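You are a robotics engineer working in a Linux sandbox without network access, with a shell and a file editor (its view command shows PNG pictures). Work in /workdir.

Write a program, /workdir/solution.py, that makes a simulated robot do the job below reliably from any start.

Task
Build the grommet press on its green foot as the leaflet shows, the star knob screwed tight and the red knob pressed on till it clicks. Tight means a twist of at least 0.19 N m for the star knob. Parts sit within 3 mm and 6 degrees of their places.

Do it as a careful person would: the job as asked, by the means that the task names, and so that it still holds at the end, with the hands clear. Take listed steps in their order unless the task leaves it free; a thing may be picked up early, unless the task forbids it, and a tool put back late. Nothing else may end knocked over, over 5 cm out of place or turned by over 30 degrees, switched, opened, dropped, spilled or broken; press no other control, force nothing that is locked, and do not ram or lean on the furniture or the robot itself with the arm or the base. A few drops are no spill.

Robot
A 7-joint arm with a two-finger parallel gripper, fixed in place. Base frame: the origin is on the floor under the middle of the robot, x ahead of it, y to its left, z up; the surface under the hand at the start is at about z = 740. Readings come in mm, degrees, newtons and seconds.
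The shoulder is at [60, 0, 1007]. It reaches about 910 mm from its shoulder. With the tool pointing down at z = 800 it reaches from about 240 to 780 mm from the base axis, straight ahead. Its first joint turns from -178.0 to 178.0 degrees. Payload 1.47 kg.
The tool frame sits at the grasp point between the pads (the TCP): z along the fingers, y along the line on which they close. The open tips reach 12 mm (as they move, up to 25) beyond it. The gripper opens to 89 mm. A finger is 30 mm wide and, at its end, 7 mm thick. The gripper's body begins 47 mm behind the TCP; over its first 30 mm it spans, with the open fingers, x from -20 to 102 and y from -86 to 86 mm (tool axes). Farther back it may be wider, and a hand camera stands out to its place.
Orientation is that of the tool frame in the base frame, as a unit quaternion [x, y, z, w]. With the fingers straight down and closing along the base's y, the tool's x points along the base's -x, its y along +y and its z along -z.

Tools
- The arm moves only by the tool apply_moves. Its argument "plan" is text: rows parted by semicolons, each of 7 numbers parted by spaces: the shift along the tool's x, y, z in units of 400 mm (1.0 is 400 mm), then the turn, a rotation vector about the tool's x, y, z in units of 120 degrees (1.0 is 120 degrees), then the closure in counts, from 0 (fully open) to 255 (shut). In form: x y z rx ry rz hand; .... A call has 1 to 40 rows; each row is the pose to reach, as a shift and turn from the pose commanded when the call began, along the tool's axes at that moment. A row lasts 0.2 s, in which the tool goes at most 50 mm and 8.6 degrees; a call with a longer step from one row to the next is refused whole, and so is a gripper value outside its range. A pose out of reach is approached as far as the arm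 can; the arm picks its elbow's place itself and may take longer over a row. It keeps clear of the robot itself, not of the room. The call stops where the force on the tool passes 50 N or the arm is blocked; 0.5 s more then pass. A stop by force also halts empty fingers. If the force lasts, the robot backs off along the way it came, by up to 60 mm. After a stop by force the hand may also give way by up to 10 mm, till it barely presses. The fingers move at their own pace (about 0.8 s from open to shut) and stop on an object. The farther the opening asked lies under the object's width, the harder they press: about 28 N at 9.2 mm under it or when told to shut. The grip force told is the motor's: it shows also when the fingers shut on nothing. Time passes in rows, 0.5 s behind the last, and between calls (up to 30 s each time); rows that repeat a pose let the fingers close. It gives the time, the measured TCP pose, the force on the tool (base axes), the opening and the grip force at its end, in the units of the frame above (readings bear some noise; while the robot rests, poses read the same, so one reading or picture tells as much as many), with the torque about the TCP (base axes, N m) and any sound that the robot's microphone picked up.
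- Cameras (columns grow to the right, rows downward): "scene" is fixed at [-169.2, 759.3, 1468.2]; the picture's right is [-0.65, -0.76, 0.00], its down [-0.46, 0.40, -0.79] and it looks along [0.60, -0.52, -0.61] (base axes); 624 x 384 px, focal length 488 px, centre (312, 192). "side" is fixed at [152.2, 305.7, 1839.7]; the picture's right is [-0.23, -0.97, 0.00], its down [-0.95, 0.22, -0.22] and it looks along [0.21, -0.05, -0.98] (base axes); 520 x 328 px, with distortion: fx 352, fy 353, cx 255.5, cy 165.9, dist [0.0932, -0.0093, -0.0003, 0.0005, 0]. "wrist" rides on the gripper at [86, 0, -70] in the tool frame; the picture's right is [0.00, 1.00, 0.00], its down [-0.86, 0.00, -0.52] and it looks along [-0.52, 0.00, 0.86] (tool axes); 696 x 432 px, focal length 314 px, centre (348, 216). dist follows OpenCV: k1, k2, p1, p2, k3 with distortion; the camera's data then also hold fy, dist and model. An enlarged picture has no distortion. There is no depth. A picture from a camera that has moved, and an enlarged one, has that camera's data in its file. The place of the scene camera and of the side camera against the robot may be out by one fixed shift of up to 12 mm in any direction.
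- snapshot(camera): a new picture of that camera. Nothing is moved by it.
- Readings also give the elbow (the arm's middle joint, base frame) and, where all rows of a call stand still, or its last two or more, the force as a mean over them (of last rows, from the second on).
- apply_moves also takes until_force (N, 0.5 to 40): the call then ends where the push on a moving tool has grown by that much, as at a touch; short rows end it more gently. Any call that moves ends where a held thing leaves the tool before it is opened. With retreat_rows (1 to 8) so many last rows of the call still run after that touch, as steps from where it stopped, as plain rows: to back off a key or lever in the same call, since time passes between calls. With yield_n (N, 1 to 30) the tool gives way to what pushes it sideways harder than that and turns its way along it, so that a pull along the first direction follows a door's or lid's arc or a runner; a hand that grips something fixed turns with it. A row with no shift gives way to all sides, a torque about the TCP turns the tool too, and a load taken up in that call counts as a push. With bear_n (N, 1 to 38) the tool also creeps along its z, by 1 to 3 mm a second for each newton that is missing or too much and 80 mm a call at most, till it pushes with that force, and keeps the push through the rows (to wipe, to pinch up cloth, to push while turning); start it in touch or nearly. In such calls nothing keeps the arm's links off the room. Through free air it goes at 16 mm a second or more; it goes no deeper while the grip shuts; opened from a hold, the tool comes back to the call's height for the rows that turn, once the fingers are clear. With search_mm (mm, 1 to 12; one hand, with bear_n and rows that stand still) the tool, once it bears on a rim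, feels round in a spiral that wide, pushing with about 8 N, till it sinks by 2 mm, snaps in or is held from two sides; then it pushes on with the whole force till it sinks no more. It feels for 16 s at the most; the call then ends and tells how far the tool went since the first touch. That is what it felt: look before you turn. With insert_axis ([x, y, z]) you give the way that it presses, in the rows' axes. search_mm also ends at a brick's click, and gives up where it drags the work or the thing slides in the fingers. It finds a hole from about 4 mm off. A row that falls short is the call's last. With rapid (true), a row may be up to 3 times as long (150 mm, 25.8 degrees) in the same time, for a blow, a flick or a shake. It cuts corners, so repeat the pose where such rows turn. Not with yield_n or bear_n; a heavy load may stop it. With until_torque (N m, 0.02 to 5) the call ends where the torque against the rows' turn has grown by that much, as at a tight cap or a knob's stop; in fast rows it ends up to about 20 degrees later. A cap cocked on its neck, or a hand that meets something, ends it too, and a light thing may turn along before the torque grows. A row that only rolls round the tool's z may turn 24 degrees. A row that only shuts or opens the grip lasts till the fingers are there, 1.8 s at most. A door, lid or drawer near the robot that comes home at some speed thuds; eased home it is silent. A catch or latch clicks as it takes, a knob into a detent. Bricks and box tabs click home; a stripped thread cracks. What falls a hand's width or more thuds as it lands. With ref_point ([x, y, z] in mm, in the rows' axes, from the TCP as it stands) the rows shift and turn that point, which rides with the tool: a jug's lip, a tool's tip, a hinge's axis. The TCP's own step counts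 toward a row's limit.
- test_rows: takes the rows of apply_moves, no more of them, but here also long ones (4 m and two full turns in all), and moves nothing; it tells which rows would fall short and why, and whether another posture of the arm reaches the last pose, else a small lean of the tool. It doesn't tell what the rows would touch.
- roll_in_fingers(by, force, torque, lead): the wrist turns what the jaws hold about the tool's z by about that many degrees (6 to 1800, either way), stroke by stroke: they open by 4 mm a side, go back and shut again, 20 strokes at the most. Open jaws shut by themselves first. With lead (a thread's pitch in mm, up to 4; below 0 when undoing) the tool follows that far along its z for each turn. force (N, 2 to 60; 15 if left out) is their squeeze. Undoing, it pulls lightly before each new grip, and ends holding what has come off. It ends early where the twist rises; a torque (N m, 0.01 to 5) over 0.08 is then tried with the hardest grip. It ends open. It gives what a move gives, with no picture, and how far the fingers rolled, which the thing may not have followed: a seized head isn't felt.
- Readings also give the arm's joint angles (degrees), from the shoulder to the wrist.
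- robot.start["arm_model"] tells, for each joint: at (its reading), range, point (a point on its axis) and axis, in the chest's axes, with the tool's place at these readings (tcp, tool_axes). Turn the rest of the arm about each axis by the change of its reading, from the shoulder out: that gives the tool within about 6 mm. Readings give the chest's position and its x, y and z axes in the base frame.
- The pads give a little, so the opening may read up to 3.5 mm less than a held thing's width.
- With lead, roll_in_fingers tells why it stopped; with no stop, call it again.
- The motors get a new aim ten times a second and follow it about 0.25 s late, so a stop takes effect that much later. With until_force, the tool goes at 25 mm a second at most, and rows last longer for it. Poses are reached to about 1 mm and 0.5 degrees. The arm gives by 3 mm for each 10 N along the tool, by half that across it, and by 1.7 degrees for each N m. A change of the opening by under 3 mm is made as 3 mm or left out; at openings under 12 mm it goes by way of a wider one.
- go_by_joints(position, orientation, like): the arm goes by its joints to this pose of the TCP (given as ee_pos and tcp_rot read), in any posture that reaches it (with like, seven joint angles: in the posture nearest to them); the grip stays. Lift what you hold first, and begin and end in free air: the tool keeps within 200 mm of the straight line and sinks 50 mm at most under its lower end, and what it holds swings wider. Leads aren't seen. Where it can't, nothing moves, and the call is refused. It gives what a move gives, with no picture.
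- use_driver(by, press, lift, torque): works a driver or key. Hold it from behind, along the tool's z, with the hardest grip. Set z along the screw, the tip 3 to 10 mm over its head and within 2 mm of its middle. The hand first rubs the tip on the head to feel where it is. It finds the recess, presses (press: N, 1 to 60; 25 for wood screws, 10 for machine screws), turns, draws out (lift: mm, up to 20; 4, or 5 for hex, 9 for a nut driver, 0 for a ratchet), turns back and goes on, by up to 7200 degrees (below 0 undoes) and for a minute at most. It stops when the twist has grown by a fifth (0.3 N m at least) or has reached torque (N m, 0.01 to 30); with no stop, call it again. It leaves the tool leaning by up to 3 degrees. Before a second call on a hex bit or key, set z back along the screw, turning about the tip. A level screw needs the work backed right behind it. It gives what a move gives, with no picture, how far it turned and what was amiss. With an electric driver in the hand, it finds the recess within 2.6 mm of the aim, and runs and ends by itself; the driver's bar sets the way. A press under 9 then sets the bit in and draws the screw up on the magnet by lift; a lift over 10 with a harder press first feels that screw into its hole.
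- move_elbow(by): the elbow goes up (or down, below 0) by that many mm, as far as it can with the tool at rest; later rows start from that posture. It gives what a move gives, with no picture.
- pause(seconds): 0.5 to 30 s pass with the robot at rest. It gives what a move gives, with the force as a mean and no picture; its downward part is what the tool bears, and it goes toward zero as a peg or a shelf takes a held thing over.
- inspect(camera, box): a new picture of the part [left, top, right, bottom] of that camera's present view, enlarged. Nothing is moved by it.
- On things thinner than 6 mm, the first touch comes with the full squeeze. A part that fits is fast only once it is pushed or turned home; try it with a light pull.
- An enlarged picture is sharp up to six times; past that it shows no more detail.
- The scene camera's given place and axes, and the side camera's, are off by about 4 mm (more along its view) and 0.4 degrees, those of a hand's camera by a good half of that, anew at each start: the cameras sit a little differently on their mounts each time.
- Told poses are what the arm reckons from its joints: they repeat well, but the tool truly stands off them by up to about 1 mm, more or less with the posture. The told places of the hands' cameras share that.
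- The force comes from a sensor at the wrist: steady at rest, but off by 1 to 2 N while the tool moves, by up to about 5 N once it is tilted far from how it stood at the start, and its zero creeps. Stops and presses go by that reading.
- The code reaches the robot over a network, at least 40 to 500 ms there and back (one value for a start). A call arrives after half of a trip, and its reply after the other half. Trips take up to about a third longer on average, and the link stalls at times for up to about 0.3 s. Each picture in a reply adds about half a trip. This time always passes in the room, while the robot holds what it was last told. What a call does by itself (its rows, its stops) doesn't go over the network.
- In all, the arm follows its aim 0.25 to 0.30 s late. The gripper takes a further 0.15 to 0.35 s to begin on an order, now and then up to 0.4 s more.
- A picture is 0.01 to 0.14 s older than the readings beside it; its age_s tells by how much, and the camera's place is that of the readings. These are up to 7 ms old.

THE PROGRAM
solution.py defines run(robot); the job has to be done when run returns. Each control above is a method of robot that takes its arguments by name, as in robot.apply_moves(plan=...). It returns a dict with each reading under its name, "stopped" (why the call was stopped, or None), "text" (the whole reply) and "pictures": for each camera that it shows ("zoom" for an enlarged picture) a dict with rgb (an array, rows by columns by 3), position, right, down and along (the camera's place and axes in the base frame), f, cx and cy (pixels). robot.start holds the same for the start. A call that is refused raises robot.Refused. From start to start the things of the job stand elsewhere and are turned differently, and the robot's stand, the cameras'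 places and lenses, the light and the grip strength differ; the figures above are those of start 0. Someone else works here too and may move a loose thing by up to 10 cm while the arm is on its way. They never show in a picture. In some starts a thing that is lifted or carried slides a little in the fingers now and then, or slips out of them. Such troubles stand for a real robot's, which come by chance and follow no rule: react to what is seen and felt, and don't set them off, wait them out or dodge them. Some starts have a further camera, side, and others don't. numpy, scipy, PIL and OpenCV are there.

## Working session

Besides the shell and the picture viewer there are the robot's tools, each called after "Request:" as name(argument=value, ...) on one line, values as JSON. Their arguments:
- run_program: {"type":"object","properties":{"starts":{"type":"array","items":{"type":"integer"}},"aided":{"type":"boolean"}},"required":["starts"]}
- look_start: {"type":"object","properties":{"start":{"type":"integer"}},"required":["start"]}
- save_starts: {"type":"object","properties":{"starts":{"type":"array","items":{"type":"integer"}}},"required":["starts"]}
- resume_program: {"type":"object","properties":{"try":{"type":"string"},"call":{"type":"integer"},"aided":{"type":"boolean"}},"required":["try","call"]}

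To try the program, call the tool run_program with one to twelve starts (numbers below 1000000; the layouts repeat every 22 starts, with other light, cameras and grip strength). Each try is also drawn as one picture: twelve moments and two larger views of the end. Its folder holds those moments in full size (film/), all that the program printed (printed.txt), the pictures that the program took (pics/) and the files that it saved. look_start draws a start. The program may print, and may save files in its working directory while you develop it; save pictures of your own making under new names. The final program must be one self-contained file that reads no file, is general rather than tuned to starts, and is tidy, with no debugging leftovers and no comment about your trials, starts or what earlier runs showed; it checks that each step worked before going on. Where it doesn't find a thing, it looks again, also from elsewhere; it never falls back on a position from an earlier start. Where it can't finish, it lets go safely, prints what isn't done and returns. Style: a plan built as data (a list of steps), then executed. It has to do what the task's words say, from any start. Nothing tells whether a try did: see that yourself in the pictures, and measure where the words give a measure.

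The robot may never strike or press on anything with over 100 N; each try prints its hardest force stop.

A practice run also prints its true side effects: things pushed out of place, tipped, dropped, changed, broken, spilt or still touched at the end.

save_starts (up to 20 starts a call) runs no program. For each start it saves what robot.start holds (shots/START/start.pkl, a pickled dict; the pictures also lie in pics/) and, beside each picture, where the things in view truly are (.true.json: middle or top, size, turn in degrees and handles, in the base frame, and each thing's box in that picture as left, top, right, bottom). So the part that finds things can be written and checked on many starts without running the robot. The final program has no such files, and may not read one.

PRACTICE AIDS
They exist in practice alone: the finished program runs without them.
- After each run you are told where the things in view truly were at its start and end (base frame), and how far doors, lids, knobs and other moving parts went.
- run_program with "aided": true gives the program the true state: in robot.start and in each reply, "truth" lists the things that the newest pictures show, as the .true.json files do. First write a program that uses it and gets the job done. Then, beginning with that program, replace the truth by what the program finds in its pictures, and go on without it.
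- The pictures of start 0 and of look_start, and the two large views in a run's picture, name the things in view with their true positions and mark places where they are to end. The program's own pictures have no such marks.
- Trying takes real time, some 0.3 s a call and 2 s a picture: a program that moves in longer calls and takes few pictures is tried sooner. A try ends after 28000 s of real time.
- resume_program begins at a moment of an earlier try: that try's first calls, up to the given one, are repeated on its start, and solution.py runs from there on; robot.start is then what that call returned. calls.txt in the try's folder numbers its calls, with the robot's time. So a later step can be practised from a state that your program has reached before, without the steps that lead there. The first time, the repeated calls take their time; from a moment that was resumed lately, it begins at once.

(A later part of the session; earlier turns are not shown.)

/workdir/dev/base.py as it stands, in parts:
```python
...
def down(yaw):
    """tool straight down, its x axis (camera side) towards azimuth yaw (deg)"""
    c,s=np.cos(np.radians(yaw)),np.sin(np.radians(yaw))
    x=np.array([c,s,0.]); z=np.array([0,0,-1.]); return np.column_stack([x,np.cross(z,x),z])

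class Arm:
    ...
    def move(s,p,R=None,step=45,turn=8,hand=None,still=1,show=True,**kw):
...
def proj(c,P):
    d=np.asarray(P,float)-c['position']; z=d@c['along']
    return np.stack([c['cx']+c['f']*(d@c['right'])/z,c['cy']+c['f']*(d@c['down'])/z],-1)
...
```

```bash
cd /workdir; ls runs/004_start0; cut -c1-200 runs/004_start0/printed.txt | head -50; head -5 runs/004_start0/calls.txt | cut -c1-300; python3 -c "
import pickle,cv2,numpy as np
o=pickle.load(open('runs/004_start0/out.pkl','rb'))
names=[k[0] for k in o if k[1]=='scene']
for j in range(0,10,3):
    rows=[]
    for n in names[j:j+3]:
        rows.append(np.hstack([cv2.resize(o[n,k]['rgb'][:,:,::-1],(696,432)) for k in ('scene',180,115)]))
    cv2.imwrite(f'tmp/p{j}.png',np.vstack(rows))
"
```

```text
calls.txt
film
film.png
out.pkl
pics
printed.txt
solution.py
move [366.4 138.1 950. ] err [ 0.  -0.2  0.2] [0. 0. 0.] F [0.1, -0.1, -0.1] open 88.8 [66.0, -32.1, -37.3, 143.3, -20.8, 64.8, -137.6] None []
move [521. 407. 950.] err [ 0.3  0.4 -0.1] [ 0.    0.11 -0.11] F [0.3, 0.3, 0.2] open 88.8 [67.1, 34.3, -36.2, 78.9, 20.3, 73.4, -150.2] None []
move [521. 407. 860.] err [-0.1 -0.2  0.2] [ 0.  0. -0.] F [0.2, 0.2, -0.1] open 88.8 [67.9, 39.1, -35.1, 87.1, 24.3, 61.7, -152.9] None []
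move [521. 407. 950.] err [ 0.1 -0.2  0.9] [-0.11 -0.11 -0.  ] F [0.5, -0.3, -0.3] open 88.8 [67.9, 34.3, -37.4, 79.1, 20.9, 73.4, -150.5] None []
move [521. 407. 950.] err [-0.1 -0.2  0.4] [-0.1   0.06  0.09] F [0.2, -0.4, -0.2] open 88.8 [74.7, 38.2, -48.6, 78.7, 28.7, 75.6, -89.5] None []
move [521. 407. 860.] err [ 0.5  0.3 -0.3] [-0.1   0.06 -0.  ] F [0.3, 0.0, -0.2] open 88.8 [74.7, 43.2, -45.5, 86.4, 32.9, 64.4, -92.5] None []
move [521. 407. 950.] err [ 0.3 -0.5  0.3] [-0.1   0.06 -0.  ] F [0.2, 0.1, 0.1] open 88.8 [74.7, 38.2, -48.5, 78.7, 28.6, 75.6, -89.6] None []
move [589.  91. 950.] err [ 0.4 -0.8 -0.3] [-0.34  0.    0.23] F [0.2, 0.0, 0.1] open 88.8 [33.5, 15.0, -26.6, 102.8, 7.7, 63.9, -175.6] None []
move [589.  91. 864.] err [-0.1 -0.6 -0.1] [-0.11 -0.11  0.11] F [0.2, -0.3, 0.2] open 88.8 [25.4, 19.9, -17.1, 109.9, 7.5, 51.1, -175.4] None []
move [589.  91. 950.] err [ 0.2 -0.2 -0.1] [-0.11 -0.11  0.11] F [0.4, -0.4, 0.0] open 88.8 [25.0, 14.0, -16.9, 103.0, 4.6, 63.5, -173.4] None []
move [589.  91. 950.] err [ 0.3 -0.2  0. ] [-0.06 -0.1   0.25] F [0.3, -0.2, -0.3] open 88.8 [29.4, 14.4, -21.8, 102.8, 5.8, 63.8, -109.1] None []
move [589.  91. 864.] err [ 0.4 -0.1  0.2] [-0.06 -0.1   0.09] F [0.3, -0.2, 0.2] open 88.8 [30.8, 20.8, -23.1, 109.7, 10.2, 51.5, -112.2] None []
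move [589.  91. 950.] err [0.  0.  0.3] [-0.06 -0.1   0.09] F [0.3, -0.4, -0.4] open 88.8 [30.9, 14.5, -23.4, 102.9, 6.3, 63.7, -109.5] None []
move [583. -85. 950.] err [ 0.   0.1 -0.2] [ 0.23  0.11 -0.  ] F [0.2, -0.3, 0.0] open 88.8 [-61.1, 21.9, 59.6, 103.8, -20.8, 66.2, -174.7] None []
move [583. -85. 860.] err [0.  0.6 0. ] [ 0.23  0.23 -0.  ] F [0.3, -0.3, 0.0] open 88.8 [-56.6, 28.9, 53.3, 110.4, -28.4, 55.1, -169.7] None []
move [583. -85. 950.] err [ 0.4 -0.1  0.2] [ 0.  0. -0.] F [-0.3, 0.1, -0.1] open 88.8 [-60.7, 21.4, 58.8, 103.9, -20.0, 66.0, -175.3] None []
move [583. -85. 950.] err [0.4 0.  0. ] [-0.13  0.22 -0.07] F [0.2, -0.1, 0.2] open 88.8 [-51.3, 17.2, 46.9, 104.2, -13.6, 64.4, -114.8] None []
move [583. -85. 860.] err [ 0.4  0.3 -0.1] [-0.13  0.22 -0.16] F [0.3, 0.1, 0.0] open 88.8 [-49.8, 25.0, 44.7, 111.0, -21.7, 52.7, -109.5] None []
move [583. -85. 950.] err [-0.1  0.3 -0.3] [-0.19  0.12 -0.16] F [0.3, 0.1, 0.0] open 88.8 [-52.4, 17.3, 48.2, 104.4, -14.1, 64.4, -114.6] None []
move [350. 275. 950.] err [-0.4 -0.5 -0.4] [-0.   -0.23 -0.11] F [0.4, -0.4, -0.4] open 88.8 [-24.1, -27.5, 60.9, 131.9, 26.4, 64.7, -158.2] None []
move [350. 275. 860.] err [-0.1 -0.4  0.1] [-0.   -0.23 -0.11] F [0.3, 0.0, -0.3] open 88.8 [-34.1, -17.4, 77.0, 139.9, 23.5, 46.6, -154.4] None []
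move [350. 275. 950.] err [0.5 0.2 0.4] [-0.   -0.34 -0.11] F [0.2, 0.1, -0.3] open 88.8 [-23.9, -27.1, 60.7, 131.7, 26.0, 64.6, -157.9] None []
move [350. 275. 950.] err [0.3 0.  0. ] [ 0.04 -0.16  0.09] F [0.0, 0.1, -0.2] open 88.8 [-26.7, -29.1, 62.8, 131.3, 28.1, 65.8, -94.4] None []
move [350. 275. 860.] err [-0.2 -0.4  0.2] [ 0.13 -0.22  0.09] F [0.4, -0.3, -0.1] open 88.8 [-36.9, -20.7, 79.4, 139.3, 27.5, 48.3, -92.3] None []
move [350. 275. 950.] err [-0.3  0.6 -0.3] [ 0.04 -0.16 -0.  ] F [0.3, 0.0, -0.1] open 88.8 [-26.3, -28.8, 62.6, 131.3, 27.8, 65.7, -94.2] None []
move [529. 466. 950.] err [ 0.1  0.  -0.3] [-0.11 -0.23 -0.11] F [0.1, -0.4, -0.7] open 88.8 [-111.5, -48.8, 134.8, 59.3, 32.5, 82.9, -149.5] None []
move [529. 466. 907.] err [0.4 0.1 0.4] [-0.   -0.23 -0.  ] F [0.3, 0.0, 0.1] open 88.8 [-109.7, -50.2, 134.8, 64.9, 33.9, 77.2, -150.9] None []
move [529. 466. 950.] err [-0.1 -0.4  0.2] [-0.11 -0.23 -0.  ] F [0.3, -0.3, -0.3] open 88.8 [-111.1, -49.1, 133.9, 59.2, 33.2, 83.2, -149.8] None []
move [529. 466. 950.] err [ 0.  -0.4  0.3] [-0.12 -0.19 -0.  ] F [0.2, -0.1, -0.1] open 88.8 [-108.2, -52.4, 125.5, 58.2, 40.1, 86.0, -87.1] None []
move [529. 466. 907.] err [-0.3  0.2  0. ] [-0.03 -0.25 -0.07] F [0.1, -0.2, -0.4] open 88.8 [-106.0, -54.1, 125.7, 64.0, 41.6, 80.3, -88.8] None []
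move [529. 466. 950.] err [ 0.4 -0.2  0.4] [-0.12 -0.19 -0.  ] F [0.0, -0.4, -0.2] open 88.8 [-108.1, -52.7, 124.8, 58.0, 40.6, 86.3, -87.3] None []
move [434. 106. 950.] err [ 0.   0.1 -0.8] [ 0.11 -0.23 -0.11] F [0.2, -0.3, -0.3] open 88.8 [-94.0, 33.6, 118.4, 133.3, -31.9, 67.6, -137.8] None []
move [434. 106. 860.] err [ 0.5 -0.6  0.2] [ 0.23 -0.23 -0.  ] F [0.5, -0.2, 0.0] open 88.8 [-85.7, 26.1, 102.8, 141.0, -34.1, 50.4, -138.3] None []
move [434. 106. 950.] err [0.2 0.1 0.5] [-0.11 -0.11 -0.  ] F [0.0, -0.3, -0.5] open 88.8 [-94.3, 33.3, 118.6, 133.1, -31.4, 67.6, -138.1] None []
move [434. 106. 950.] err [-0.1  0.1  0. ] [ 0.1  -0.06 -0.  ] F [0.3, -0.4, -0.4] open 88.8 [-107.1, 24.1, 128.0, 134.0, -21.2, 63.1, -81.6] None []
move [434. 106. 860.] err [0.4 0.1 0.1] [-0.06 -0.1  -0.07] F [0.3, -0.3, 0.0] open 88.8 [-101.1, 12.6, 117.1, 142.3, -16.1, 44.7, -87.0] None []
move [434. 106. 950.] err [-0.2 -0.1 -0.2] [-0.06 -0.1  -0.07] F [0.2, -0.4, -0.4] open 88.8 [-106.9, 24.3, 127.9, 134.1, -21.4, 63.1, -81.5] None []
move [356. 577. 950.] err [ 0.1 -0.5  0.4] [-0.11 -0.23 -0.  ] F [0.0, 0.0, 0.2] open 88.8 [-96.8, -41.8, 146.2, 65.9, 22.2, 78.2, -128.0] None []
move [356. 577. 860.] err [ 0.2 -0.4 -0.4] [-0.11 -0.23 -0.  ] F [0.2, -0.3, -0.2] open 88.8 [-96.1, -45.2, 148.5, 75.4, 23.9, 65.7, -129.7] None []
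move [356. 577. 950.] err [-0.1 -0.2  0.2] [-0.11 -0.23 -0.  ] F [-0.2, -0.2, 0.0] open 88.8 [-96.4, -41.9, 145.6, 66.1, 22.6, 78.1, -128.2] None []
move [356. 577. 950.] err [ 0.6 -0.4  0.1] [-0.22 -0.13  0.09] F [0.2, -0.3, 0.0] open 88.8 [-91.0, -45.5, 134.6, 65.2, 30.7, 80.7, -66.7] None []
move [356. 577. 860.] err [-0.2 -0.4 -0.1] [-0.22 -0.13 -0.  ] F [0.5, -0.5, -0.2] open 88.8 [-89.7, -48.9, 137.5, 74.6, 32.9, 68.7, -68.9] None []
move [356. 577. 950.] err [ 0.6 -0.5  0.7] [-0.22 -0.13  0.09] F [0.6, -0.4, 0.0] open 88.8 [-90.9, -45.5, 134.5, 65.2, 30.8, 80.7, -66.8] None []
move [521. 234. 950.] err [ 0.1 -0.3 -0.1] [-0.23  0.    0.34] F [0.5, -0.1, -0.2] open 88.8 [-107.3, -14.5, 129.9, 107.7, 12.6, 63.4, -161.9] None []
move [521. 234. 930.] err [ 0.3  0.1 -0.2] [-0.23  0.    0.34] F [0.1, 0.2, -0.4] open 88.8 [-107.5, -16.2, 130.1, 109.5, 14.3, 60.6, -163.1] None []
move [521. 234. 950.] err [-0.1 -0.7 -0.2] [-0.23  0.    0.34] F [0.2, -0.2, -0.1] open 88.8 [-106.5, -14.8, 129.0, 107.7, 13.0, 63.4, -162.2] None []
move [521. 234. 950.] err [0.1 0.1 0.2] [-0.16 -0.04 -0.  ] F [0.2, -0.4, -0.2] open 88.8 [-99.0, -17.9, 120.0, 107.4, 17.2, 64.3, -100.4] None []
move [521. 234. 930.] err [-0.1 -0.2  0.1] [-0.1   0.06 -0.16] F [0.5, -0.1, 0.3] open 88.8 [-99.5, -19.5, 120.7, 109.4, 19.0, 61.6, -101.7] None []
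move [521. 234. 950.] err [-0.1  0.2 -0.1] [-0.16 -0.04 -0.16] F [0.3, -0.2, -0.4] open 88.8 [-98.4, -18.1, 119.3, 107.6, 17.5, 64.2, -100.7] None []
move [521. 276. 950.] err [ 0.  -0.3 -0.2] [ 0.11 -0.    0.11] F [0.2, -0.4, -0.1] open 88.8 [-106.8, -19.3, 131.9, 102.3, 15.7, 65.4, -159.9] None []
1 0.2 s inspect
2 0.7 s inspect
3 1.2 s inspect
4 1.7 s inspect
5 2.2 s inspect
```

View /workdir/tmp/p0.png

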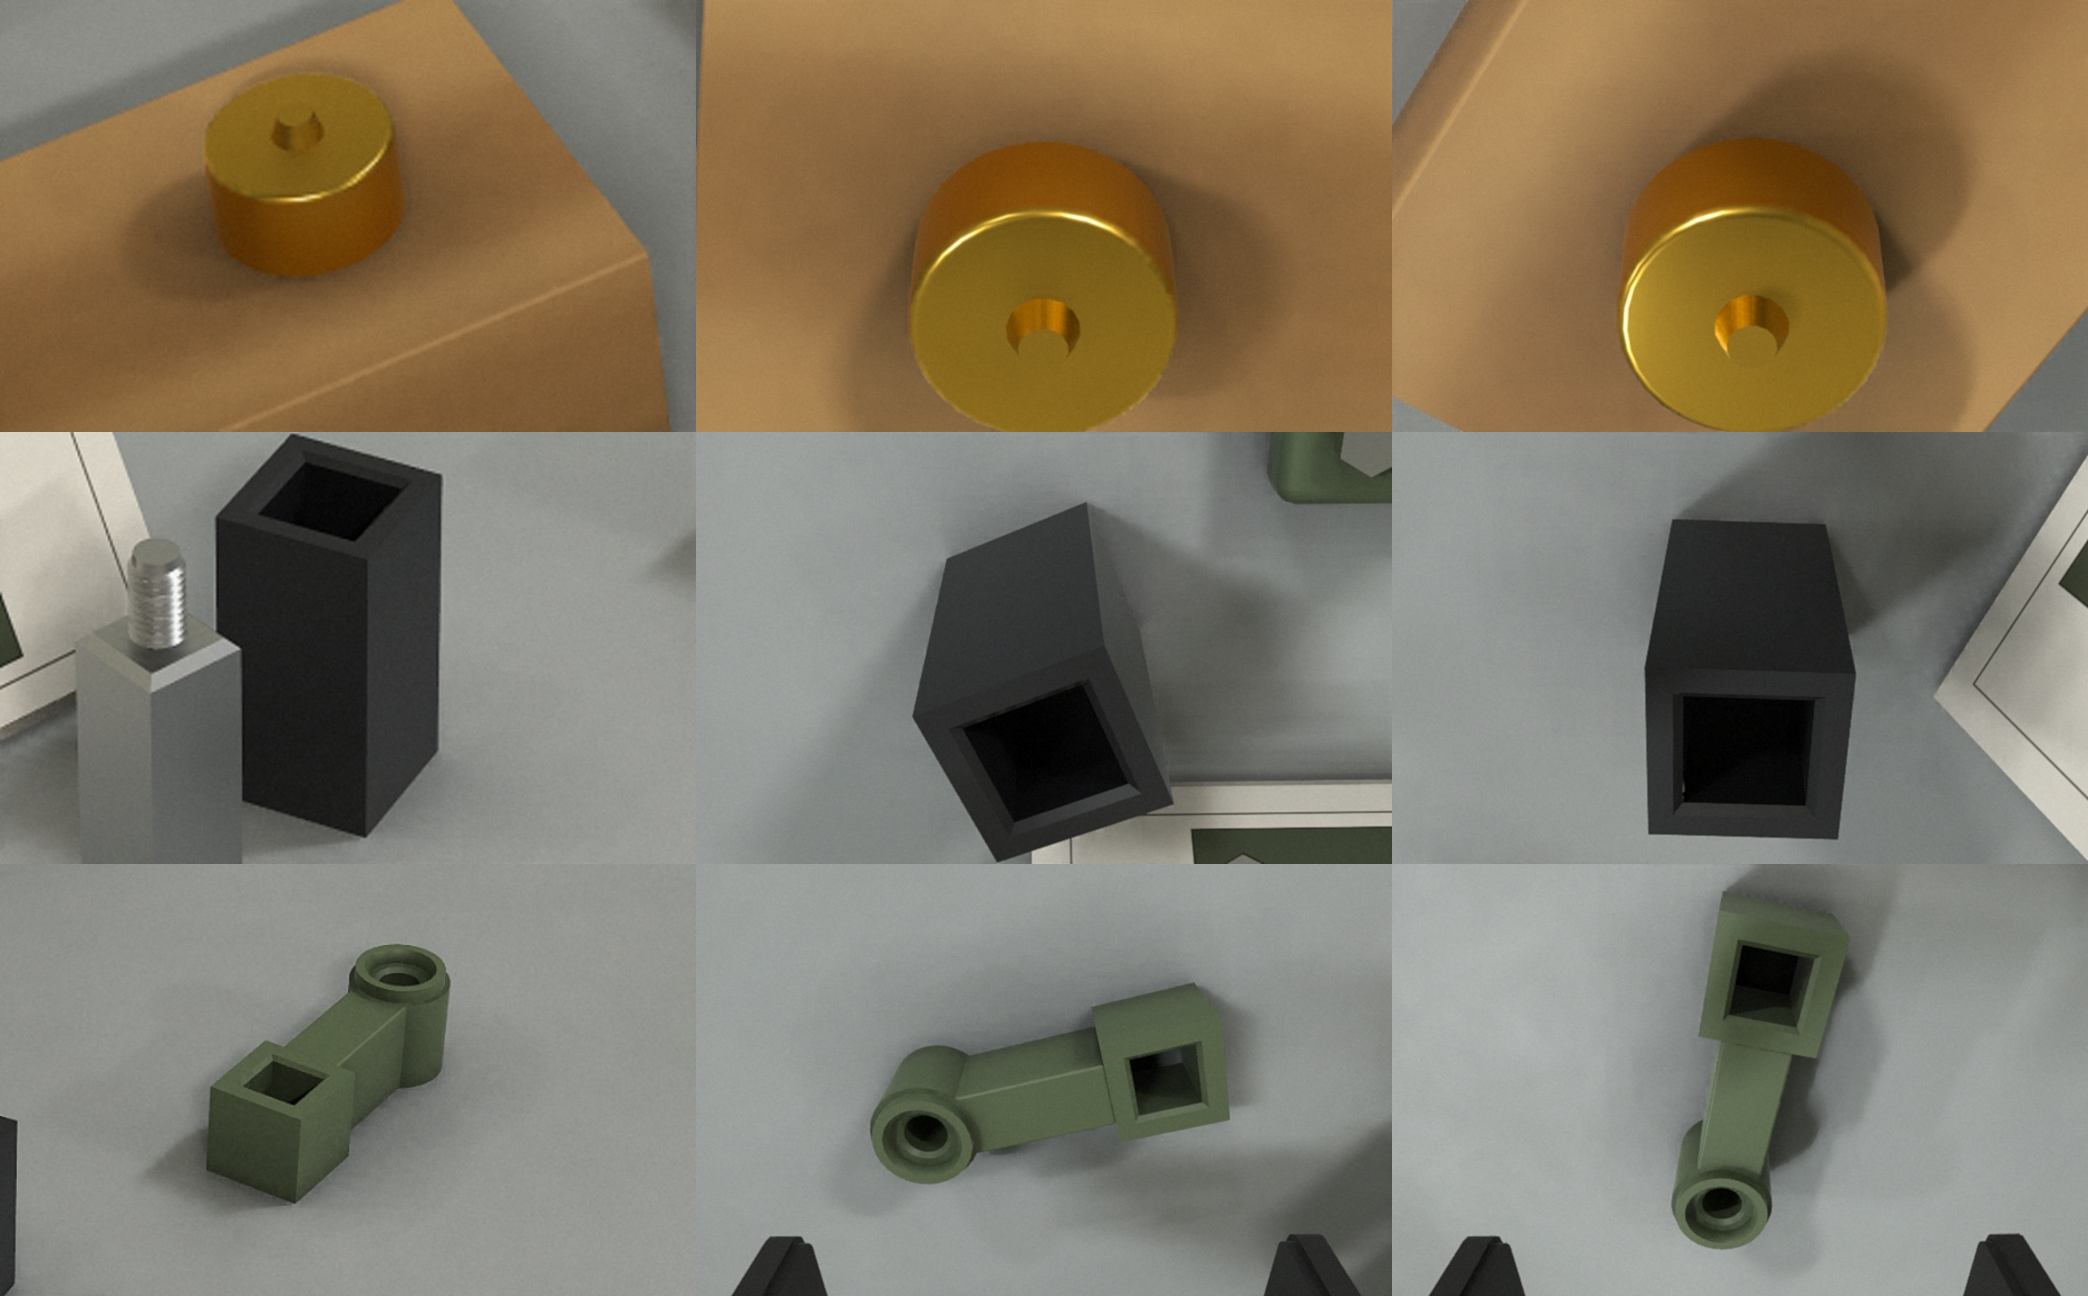

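View /workdir/tmp/p3.png

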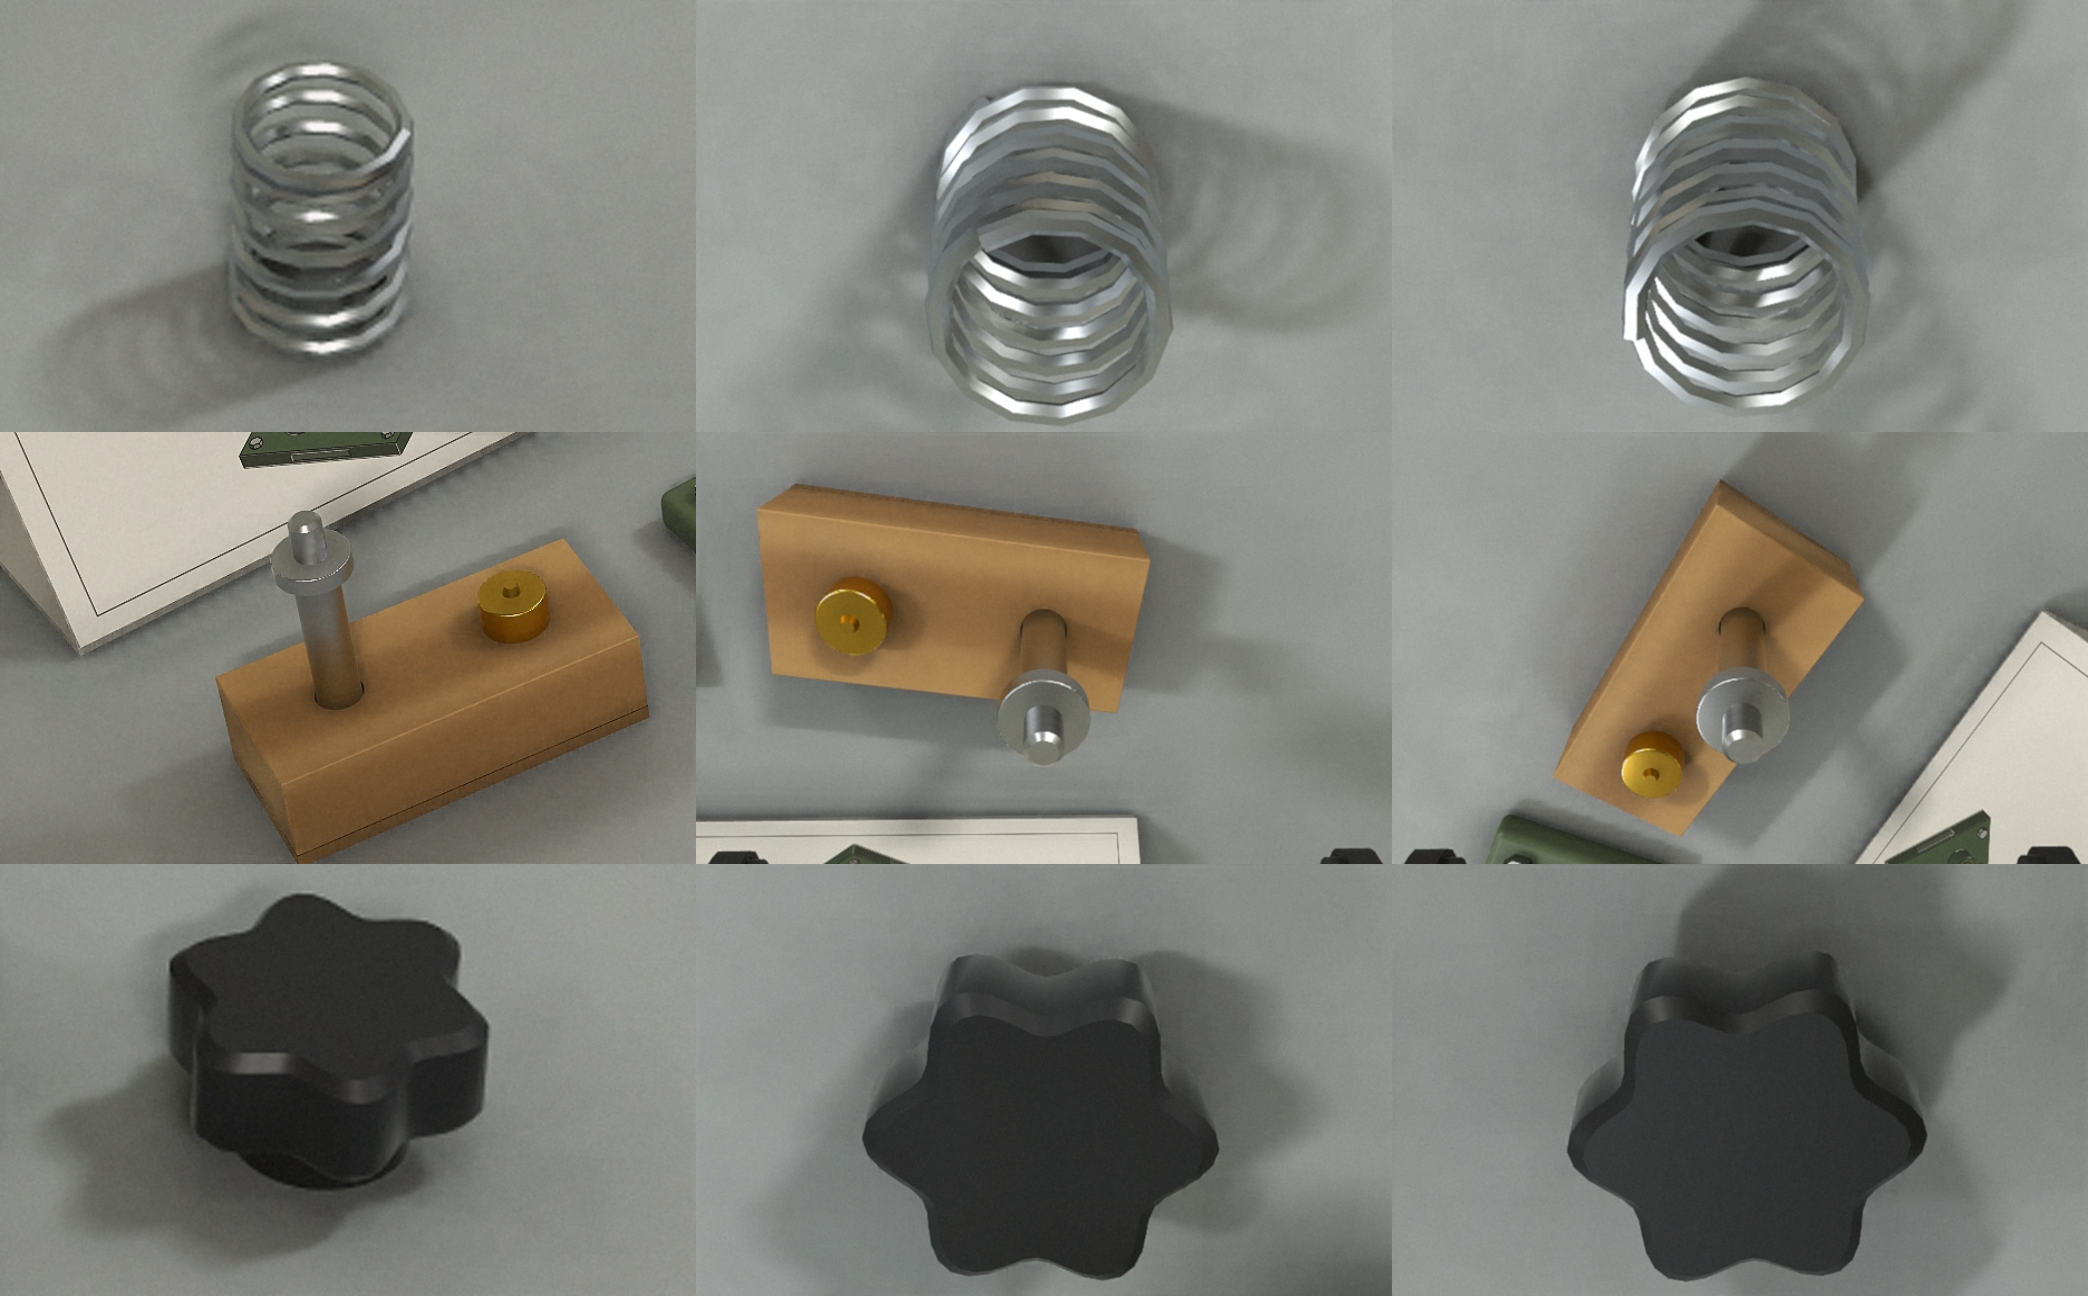

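View /workdir/tmp/p6.png

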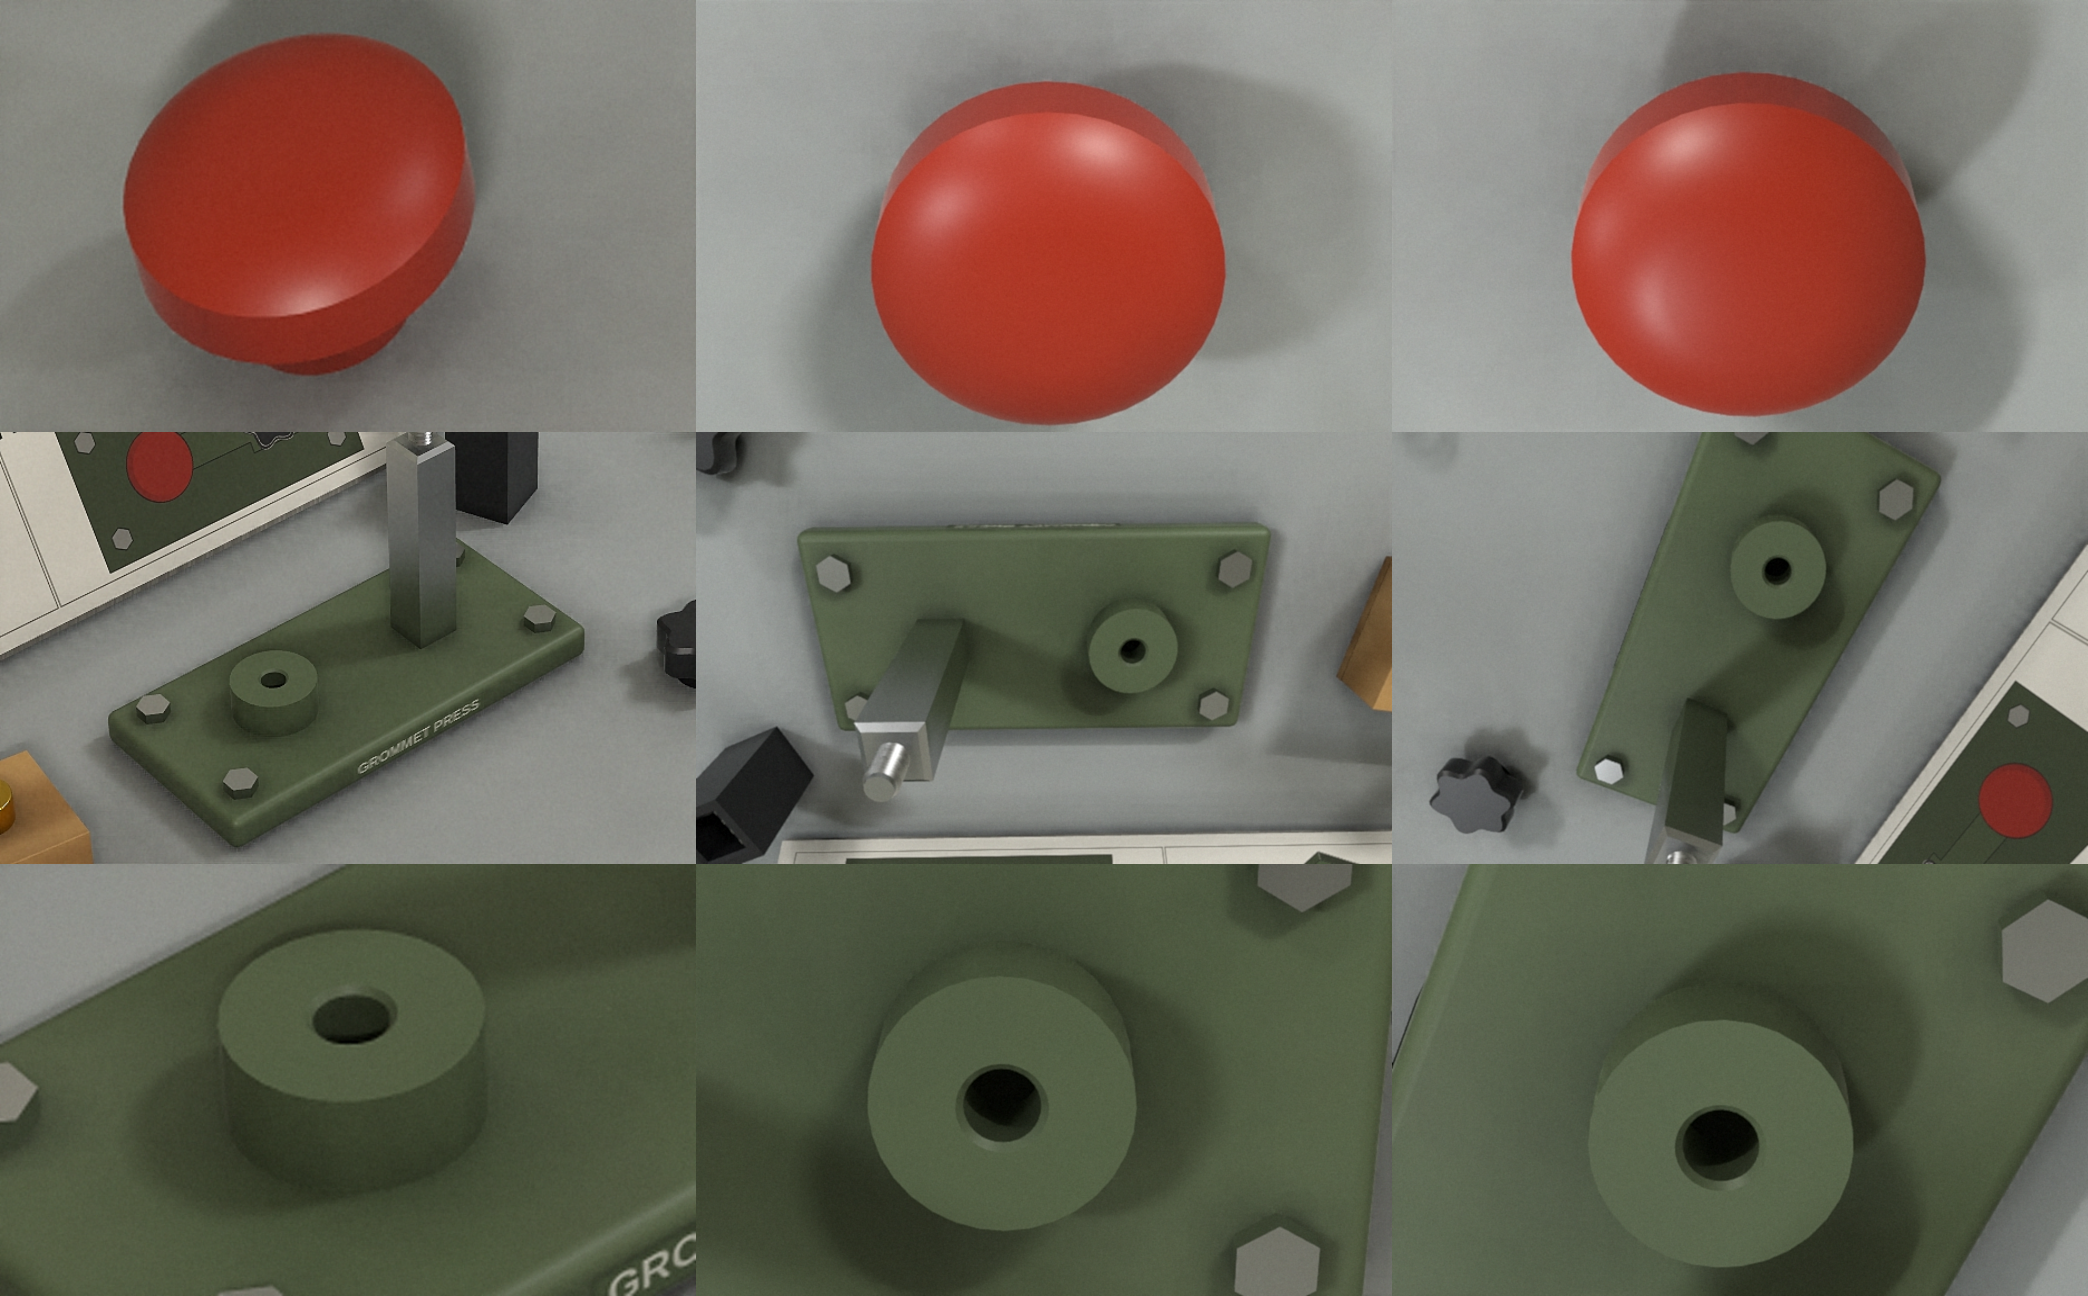

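View /workdir/tmp/p9.png

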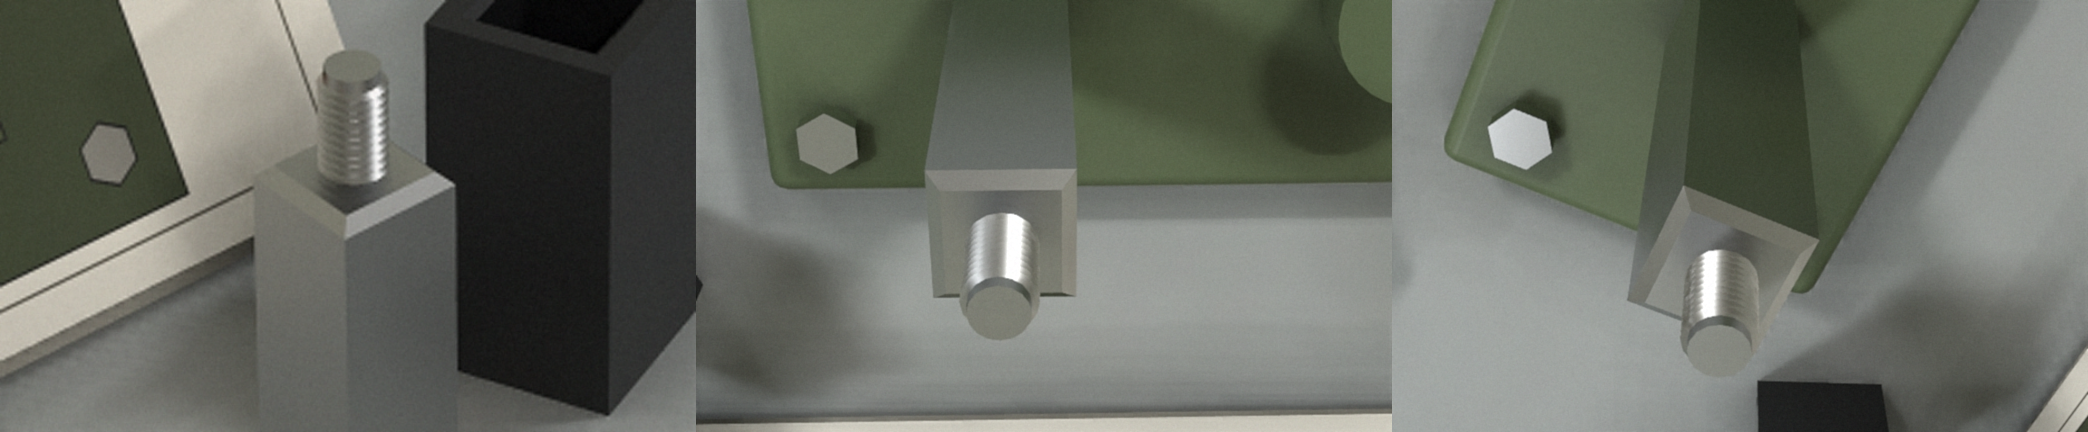

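```bash
cd /workdir
cat dev/base.py > solution.py; cat >> solution.py <<'EOF'
def zoom(robot,cam,c,P,r):
    uv=proj(c,P); k=r*c['f']/((np.array(P)-c['position'])@c['along'])
    box=[int(max(0,uv[0]-k)),int(max(0,uv[1]-k)),int(min(696 if cam=='wrist' else 624,uv[0]+k)),int(min(432 if cam=='wrist' else 384,uv[1]+k))]
    return robot.inspect(camera=cam,box=box)['pictures']['zoom']
def wrist(a):
    R=Rot.from_quat(a.last['tcp_rot']).as_matrix(); p=np.array(a.last['ee_pos'])
    return dict(position=p+R@[85.6,0,-70.6],right=R[:,1],down=R@[-.856,0,-.517],along=R@[-.517,0,.856],f=314.2,cx=348,cy=216)
def run(robot):
    a=Arm(robot); out={}
    T={t['name']:t for t in robot.start['truth']}
    sc=robot.start['pictures']['scene']
    a.move([450,234,1000],show=False)
    for yaw in (180,90,0,-90):
        a.move([521,234,940],down(yaw),still=2)
        out['foot',yaw]=zoom(robot,'wrist',wrist(a),[521,234,785],75)
        a.move([521,196,920],still=2,show=False)
        out['stud',yaw]=zoom(robot,'wrist',wrist(a),[521,196,850],30)
        a.move([521,276,900],still=2,show=False)
        out['boss',yaw]=zoom(robot,'wrist',wrist(a),[521,276,765],30)
    for n in ('press head','steel ram'):
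        P=np.array(T[n]['centre'])
        for yaw in (-90,0,90):
            a.move([a.p[0],a.p[1],950],show=False); a.move([P[0]-20,P[1],950],down(yaw),show=False)
            a.move([P[0]-20,P[1],850 if n=='press head' else 925],still=2)
            out[n,yaw]=zoom(robot,'wrist',wrist(a),P+[0,0,12],55)
        a.move([a.p[0],a.p[1],950],show=False); a.move([a.p[0],a.p[1],950],down(0),show=False)
    a.move([400,450,950],down(49),show=False)
    for h in (0,50,100,125,150,175,200,225,255):
        r=a.move([400,450,790],hand=h,still=8,show=False)
        o=r['opening']
        r=a.move([400,450,740],until_force=2,step=5,still=0,show=False)
        print('hand',h,'opening',o,'touch z',r['ee_pos'][2],r['ft_force'],r['stopped'])
    print(r['text'])
    a.move([400,450,850],show=False)
    a.move([330,330,1150],show=False)
    for h in (0,170):
        for yaw in (49,139,94):
            r=a.move([330,330,1150],down(yaw),hand=h,still=6,show=False)
            out['grip',h,yaw]=zoom(robot,'scene',sc,[330,330,1240],130); out['grip',h,yaw]['ee']=(r['ee_pos'],r['tcp_rot'],r['opening'])
    for h in (0,100,170,255):
        r=a.move([330,330,1150],hand=h,still=6,show=False)
        out['fingers',h]=robot.snapshot(camera='wrist')['pictures']['wrist']; out['fingers',h]['ee']=(r['ee_pos'],r['tcp_rot'],r['opening'])
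    r=robot.test_rows(plan='0 0 0.5 0 0 0 0;2 0 0.5 0 0 0 0;0 0 0 0 0 2.5 0'); print({k:v for k,v in r.items()})
    r=robot.test_rows(plan='0 0 0.2 0 0 0 0'); print(r['text'])
    pickle.dump(out,open('out.pkl','wb'))
EOF
```

```text
(no output)
```

Request:
run_program(starts=[0], aided=true)

```text
start 0: the program ran to its end; ended at 177 s after 96 calls; force stops 0; side effects: none; picture: runs/005_start0/film.png
truly, at the start (base frame, mm): brass die middle [521.0, 407.0, 776.0], turned -98.0 degrees; square riser middle [589.0, 91.0, 772.0], turned 113.0 degrees; press head middle [583.0, -85.0, 759.0], turned 104.0 degrees; return spring middle [350.0, 275.0, 755.0], turned -145.0 degrees; steel ram middle [529.0, 466.0, 796.0], turned -98.0 degrees; star knob middle [434.0, 106.0, 752.0], turned 88.0 degrees; palm knob middle [356.0, 577.0, 756.0], turned -90.0 degrees
truly, at the end (base frame, mm): brass die middle [521.0, 407.0, 776.0], turned -98.0 degrees; square riser middle [589.0, 91.0, 772.0], turned 113.0 degrees; press head middle [583.0, -85.0, 759.0], turned 104.0 degrees; return spring middle [350.0, 275.0, 755.0], turned -145.0 degrees; steel ram middle [529.0, 466.0, 796.0], turned -98.0 degrees; star knob middle [434.0, 106.0, 752.0], turned 88.0 degrees; palm knob middle [356.0, 577.0, 756.0], turned -90.0 degrees
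ch z 765.6 [-0.2, -1.1, 1.0] stopped in row 7: the force on the tool changed by as much as was asked; the commanded pose now lies on the row's line, as far along as the tool got
hand 225 opening 10.0 touch z 765.2 [0.4, -0.6, 0.5] stopped in row 7: the force on the tool changed by as much as was asked; the commanded pose now lies on the row's line, as far along as the tool got
hand 255 opening 0.0 touch z 764.4 [0.0, -0.2, 0.7] stopped in row 7: the force on the tool changed by as much as was asked; the commanded pose now lies on the row's line, as far along as the tool got
clock: 134.1
ee_pos: [400.4, 449.6, 764.4]
tcp_rot: [0.911, 0.413, -0.001, 0.0]
ft_force: [0.0, -0.2, 0.7]
wrist_torque: [-0.04, 0.04, 0.01]
opening: 0.0
grip_force: 22.7
joint angles: [88.3, 42.5, -40.5, 103.6, 36.4, 47.8, -19.2]
elbow: [101.0, 226.1, 1196.0]
joints allow a turn about the tool's z of: [210.0, -210.0]
chest position: [-0.1, -0.1, 1007.0]
chest axes: [[1.0, 0.0, 0.0], [0.0, 1.0, 0.0], [0.0, 0.0, 1.0]]
stopped in row 7: the force on the tool changed by as much as was asked; the commanded pose now lies on the row's line, as far along as the tool got
{'stopped': None, 'text': 'would fall short: row 2, 3 (row 2: the arm is stretched; short by 478.0 mm and 0.0 degrees; another posture of the arm reaches the last pose)', 'would fall short': 'row 2, 3 (row 2: the arm is stretched; short by 478.0 mm and 0.0 degrees; another posture of the arm reaches the last pose)', 'truth': [{'name': 'brass die', 'centre': [521.0, 407.0, 776.0], 'size': [22.0, 22.0, 29.0], 'yaw': -98.0, 'tilt': 0, 'foot_top_z': [762.0, 791.0]}, {'name': 'square riser', 'centre': [589.0, 91.0, 772.0], 'size': [32.0, 32.0, 64.0], 'yaw': 113.0, 'tilt': 0, 'foot_top_z': [740.0, 804.0]}, {'name': 'press head', 'centre': [583.0, -85.0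, 759.0], 'size': [116.0, 36.0, 39.0], 'yaw': 104.0, 'tilt': 0, 'foot_top_z': [740.0, 779.0]}, {'name': 'return spring', 'centre': [350.0, 275.0, 755.0], 'size': [21.0, 20.0, 30.0], 'yaw': -145.0, 'tilt': 0, 'foot_top_z': [740.0, 770.0]}, {'name': 'steel ram', 'centre': [529.0, 466.0, 796.0], 'size': [24.0, 24.0, 102.0], 'yaw': -98.0, 'tilt': 0, 'foot_top_z': [745.0, 847.0]}, {'name': 'star knob', 'centre': [434.0, 106.0, 752.0], 'size': [42.0, 36.0, 24.0], 'yaw': 88.0, 'tilt': 0, 'foot_top_z': [740.0, 764.0]}, {'name': 'palm knob', 'centre': [356.0, 577.0, 756.0], 'size': [44.0, 44.0, 33.0], 'yaw': -90.0, 'tilt': 0, 'foot_top_z': [740.0, 773.0]}], 'pictures': {}}
every row is in reach
```

```bash
cd /workdir; grep -E "^hand" runs/005_start0/printed.txt | cut -c1-70; python3 -c "
import pickle,cv2,numpy as np,sys
sys.path.insert(0,'dev')
from base import *
o=pickle.load(open('runs/005_start0/out.pkl','rb'))
rows=[]
for h in (0,170):
    ims=[]
    for yaw in (49,139,94):
        c=o['grip',h,yaw]; im=c['rgb'][:,:,::-1].copy(); p=np.array(c['ee'][0]); R=Rot.from_quat(c['ee'][1]).as_matrix()
        ax=0 if yaw!=139 else 1
        if yaw!=94:
          for z in range(-200,41,20):
            for x in range(-120,121,20):
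                v=np.zeros(3); v[ax]=x; v[2]=z
                u=proj(c,p+R@v); cv2.circle(im,tuple(np.round(u).astype(int)),1,(0,0,255) if (x==0 or z==0) else (0,255,255),-1)
        ims.append(im[:,60:564])
    rows.append(np.hstack(ims))
cv2.imwrite('tmp/a.png',cv2.resize(np.vstack(rows),None,fx=1.25,fy=1.25))
"
```

```text
hand 0 opening 88.8 touch z 752.6 [0.4, -0.9, 0.6] stopped in row 10: 
hand 50 opening 72.0 touch z 758.4 [0.3, -0.7, 0.5] stopped in row 8: 
hand 100 opening 54.0 touch z 762.5 [-0.5, -0.4, 1.0] stopped in row 8
hand 125 opening 44.8 touch z 764.0 [-0.1, -0.5, 1.0] stopped in row 7
hand 150 opening 36.8 touch z 764.6 [-0.3, -0.3, 0.3] stopped in row 7
hand 175 opening 28.0 touch z 765.3 [0.4, -0.5, 0.3] stopped in row 7:
hand 200 opening 18.8 touch z 765.6 [-0.2, -1.1, 1.0] stopped in row 7
hand 225 opening 10.0 touch z 765.2 [0.4, -0.6, 0.5] stopped in row 7:
hand 255 opening 0.0 touch z 764.4 [0.0, -0.2, 0.7] stopped in row 7: 
```

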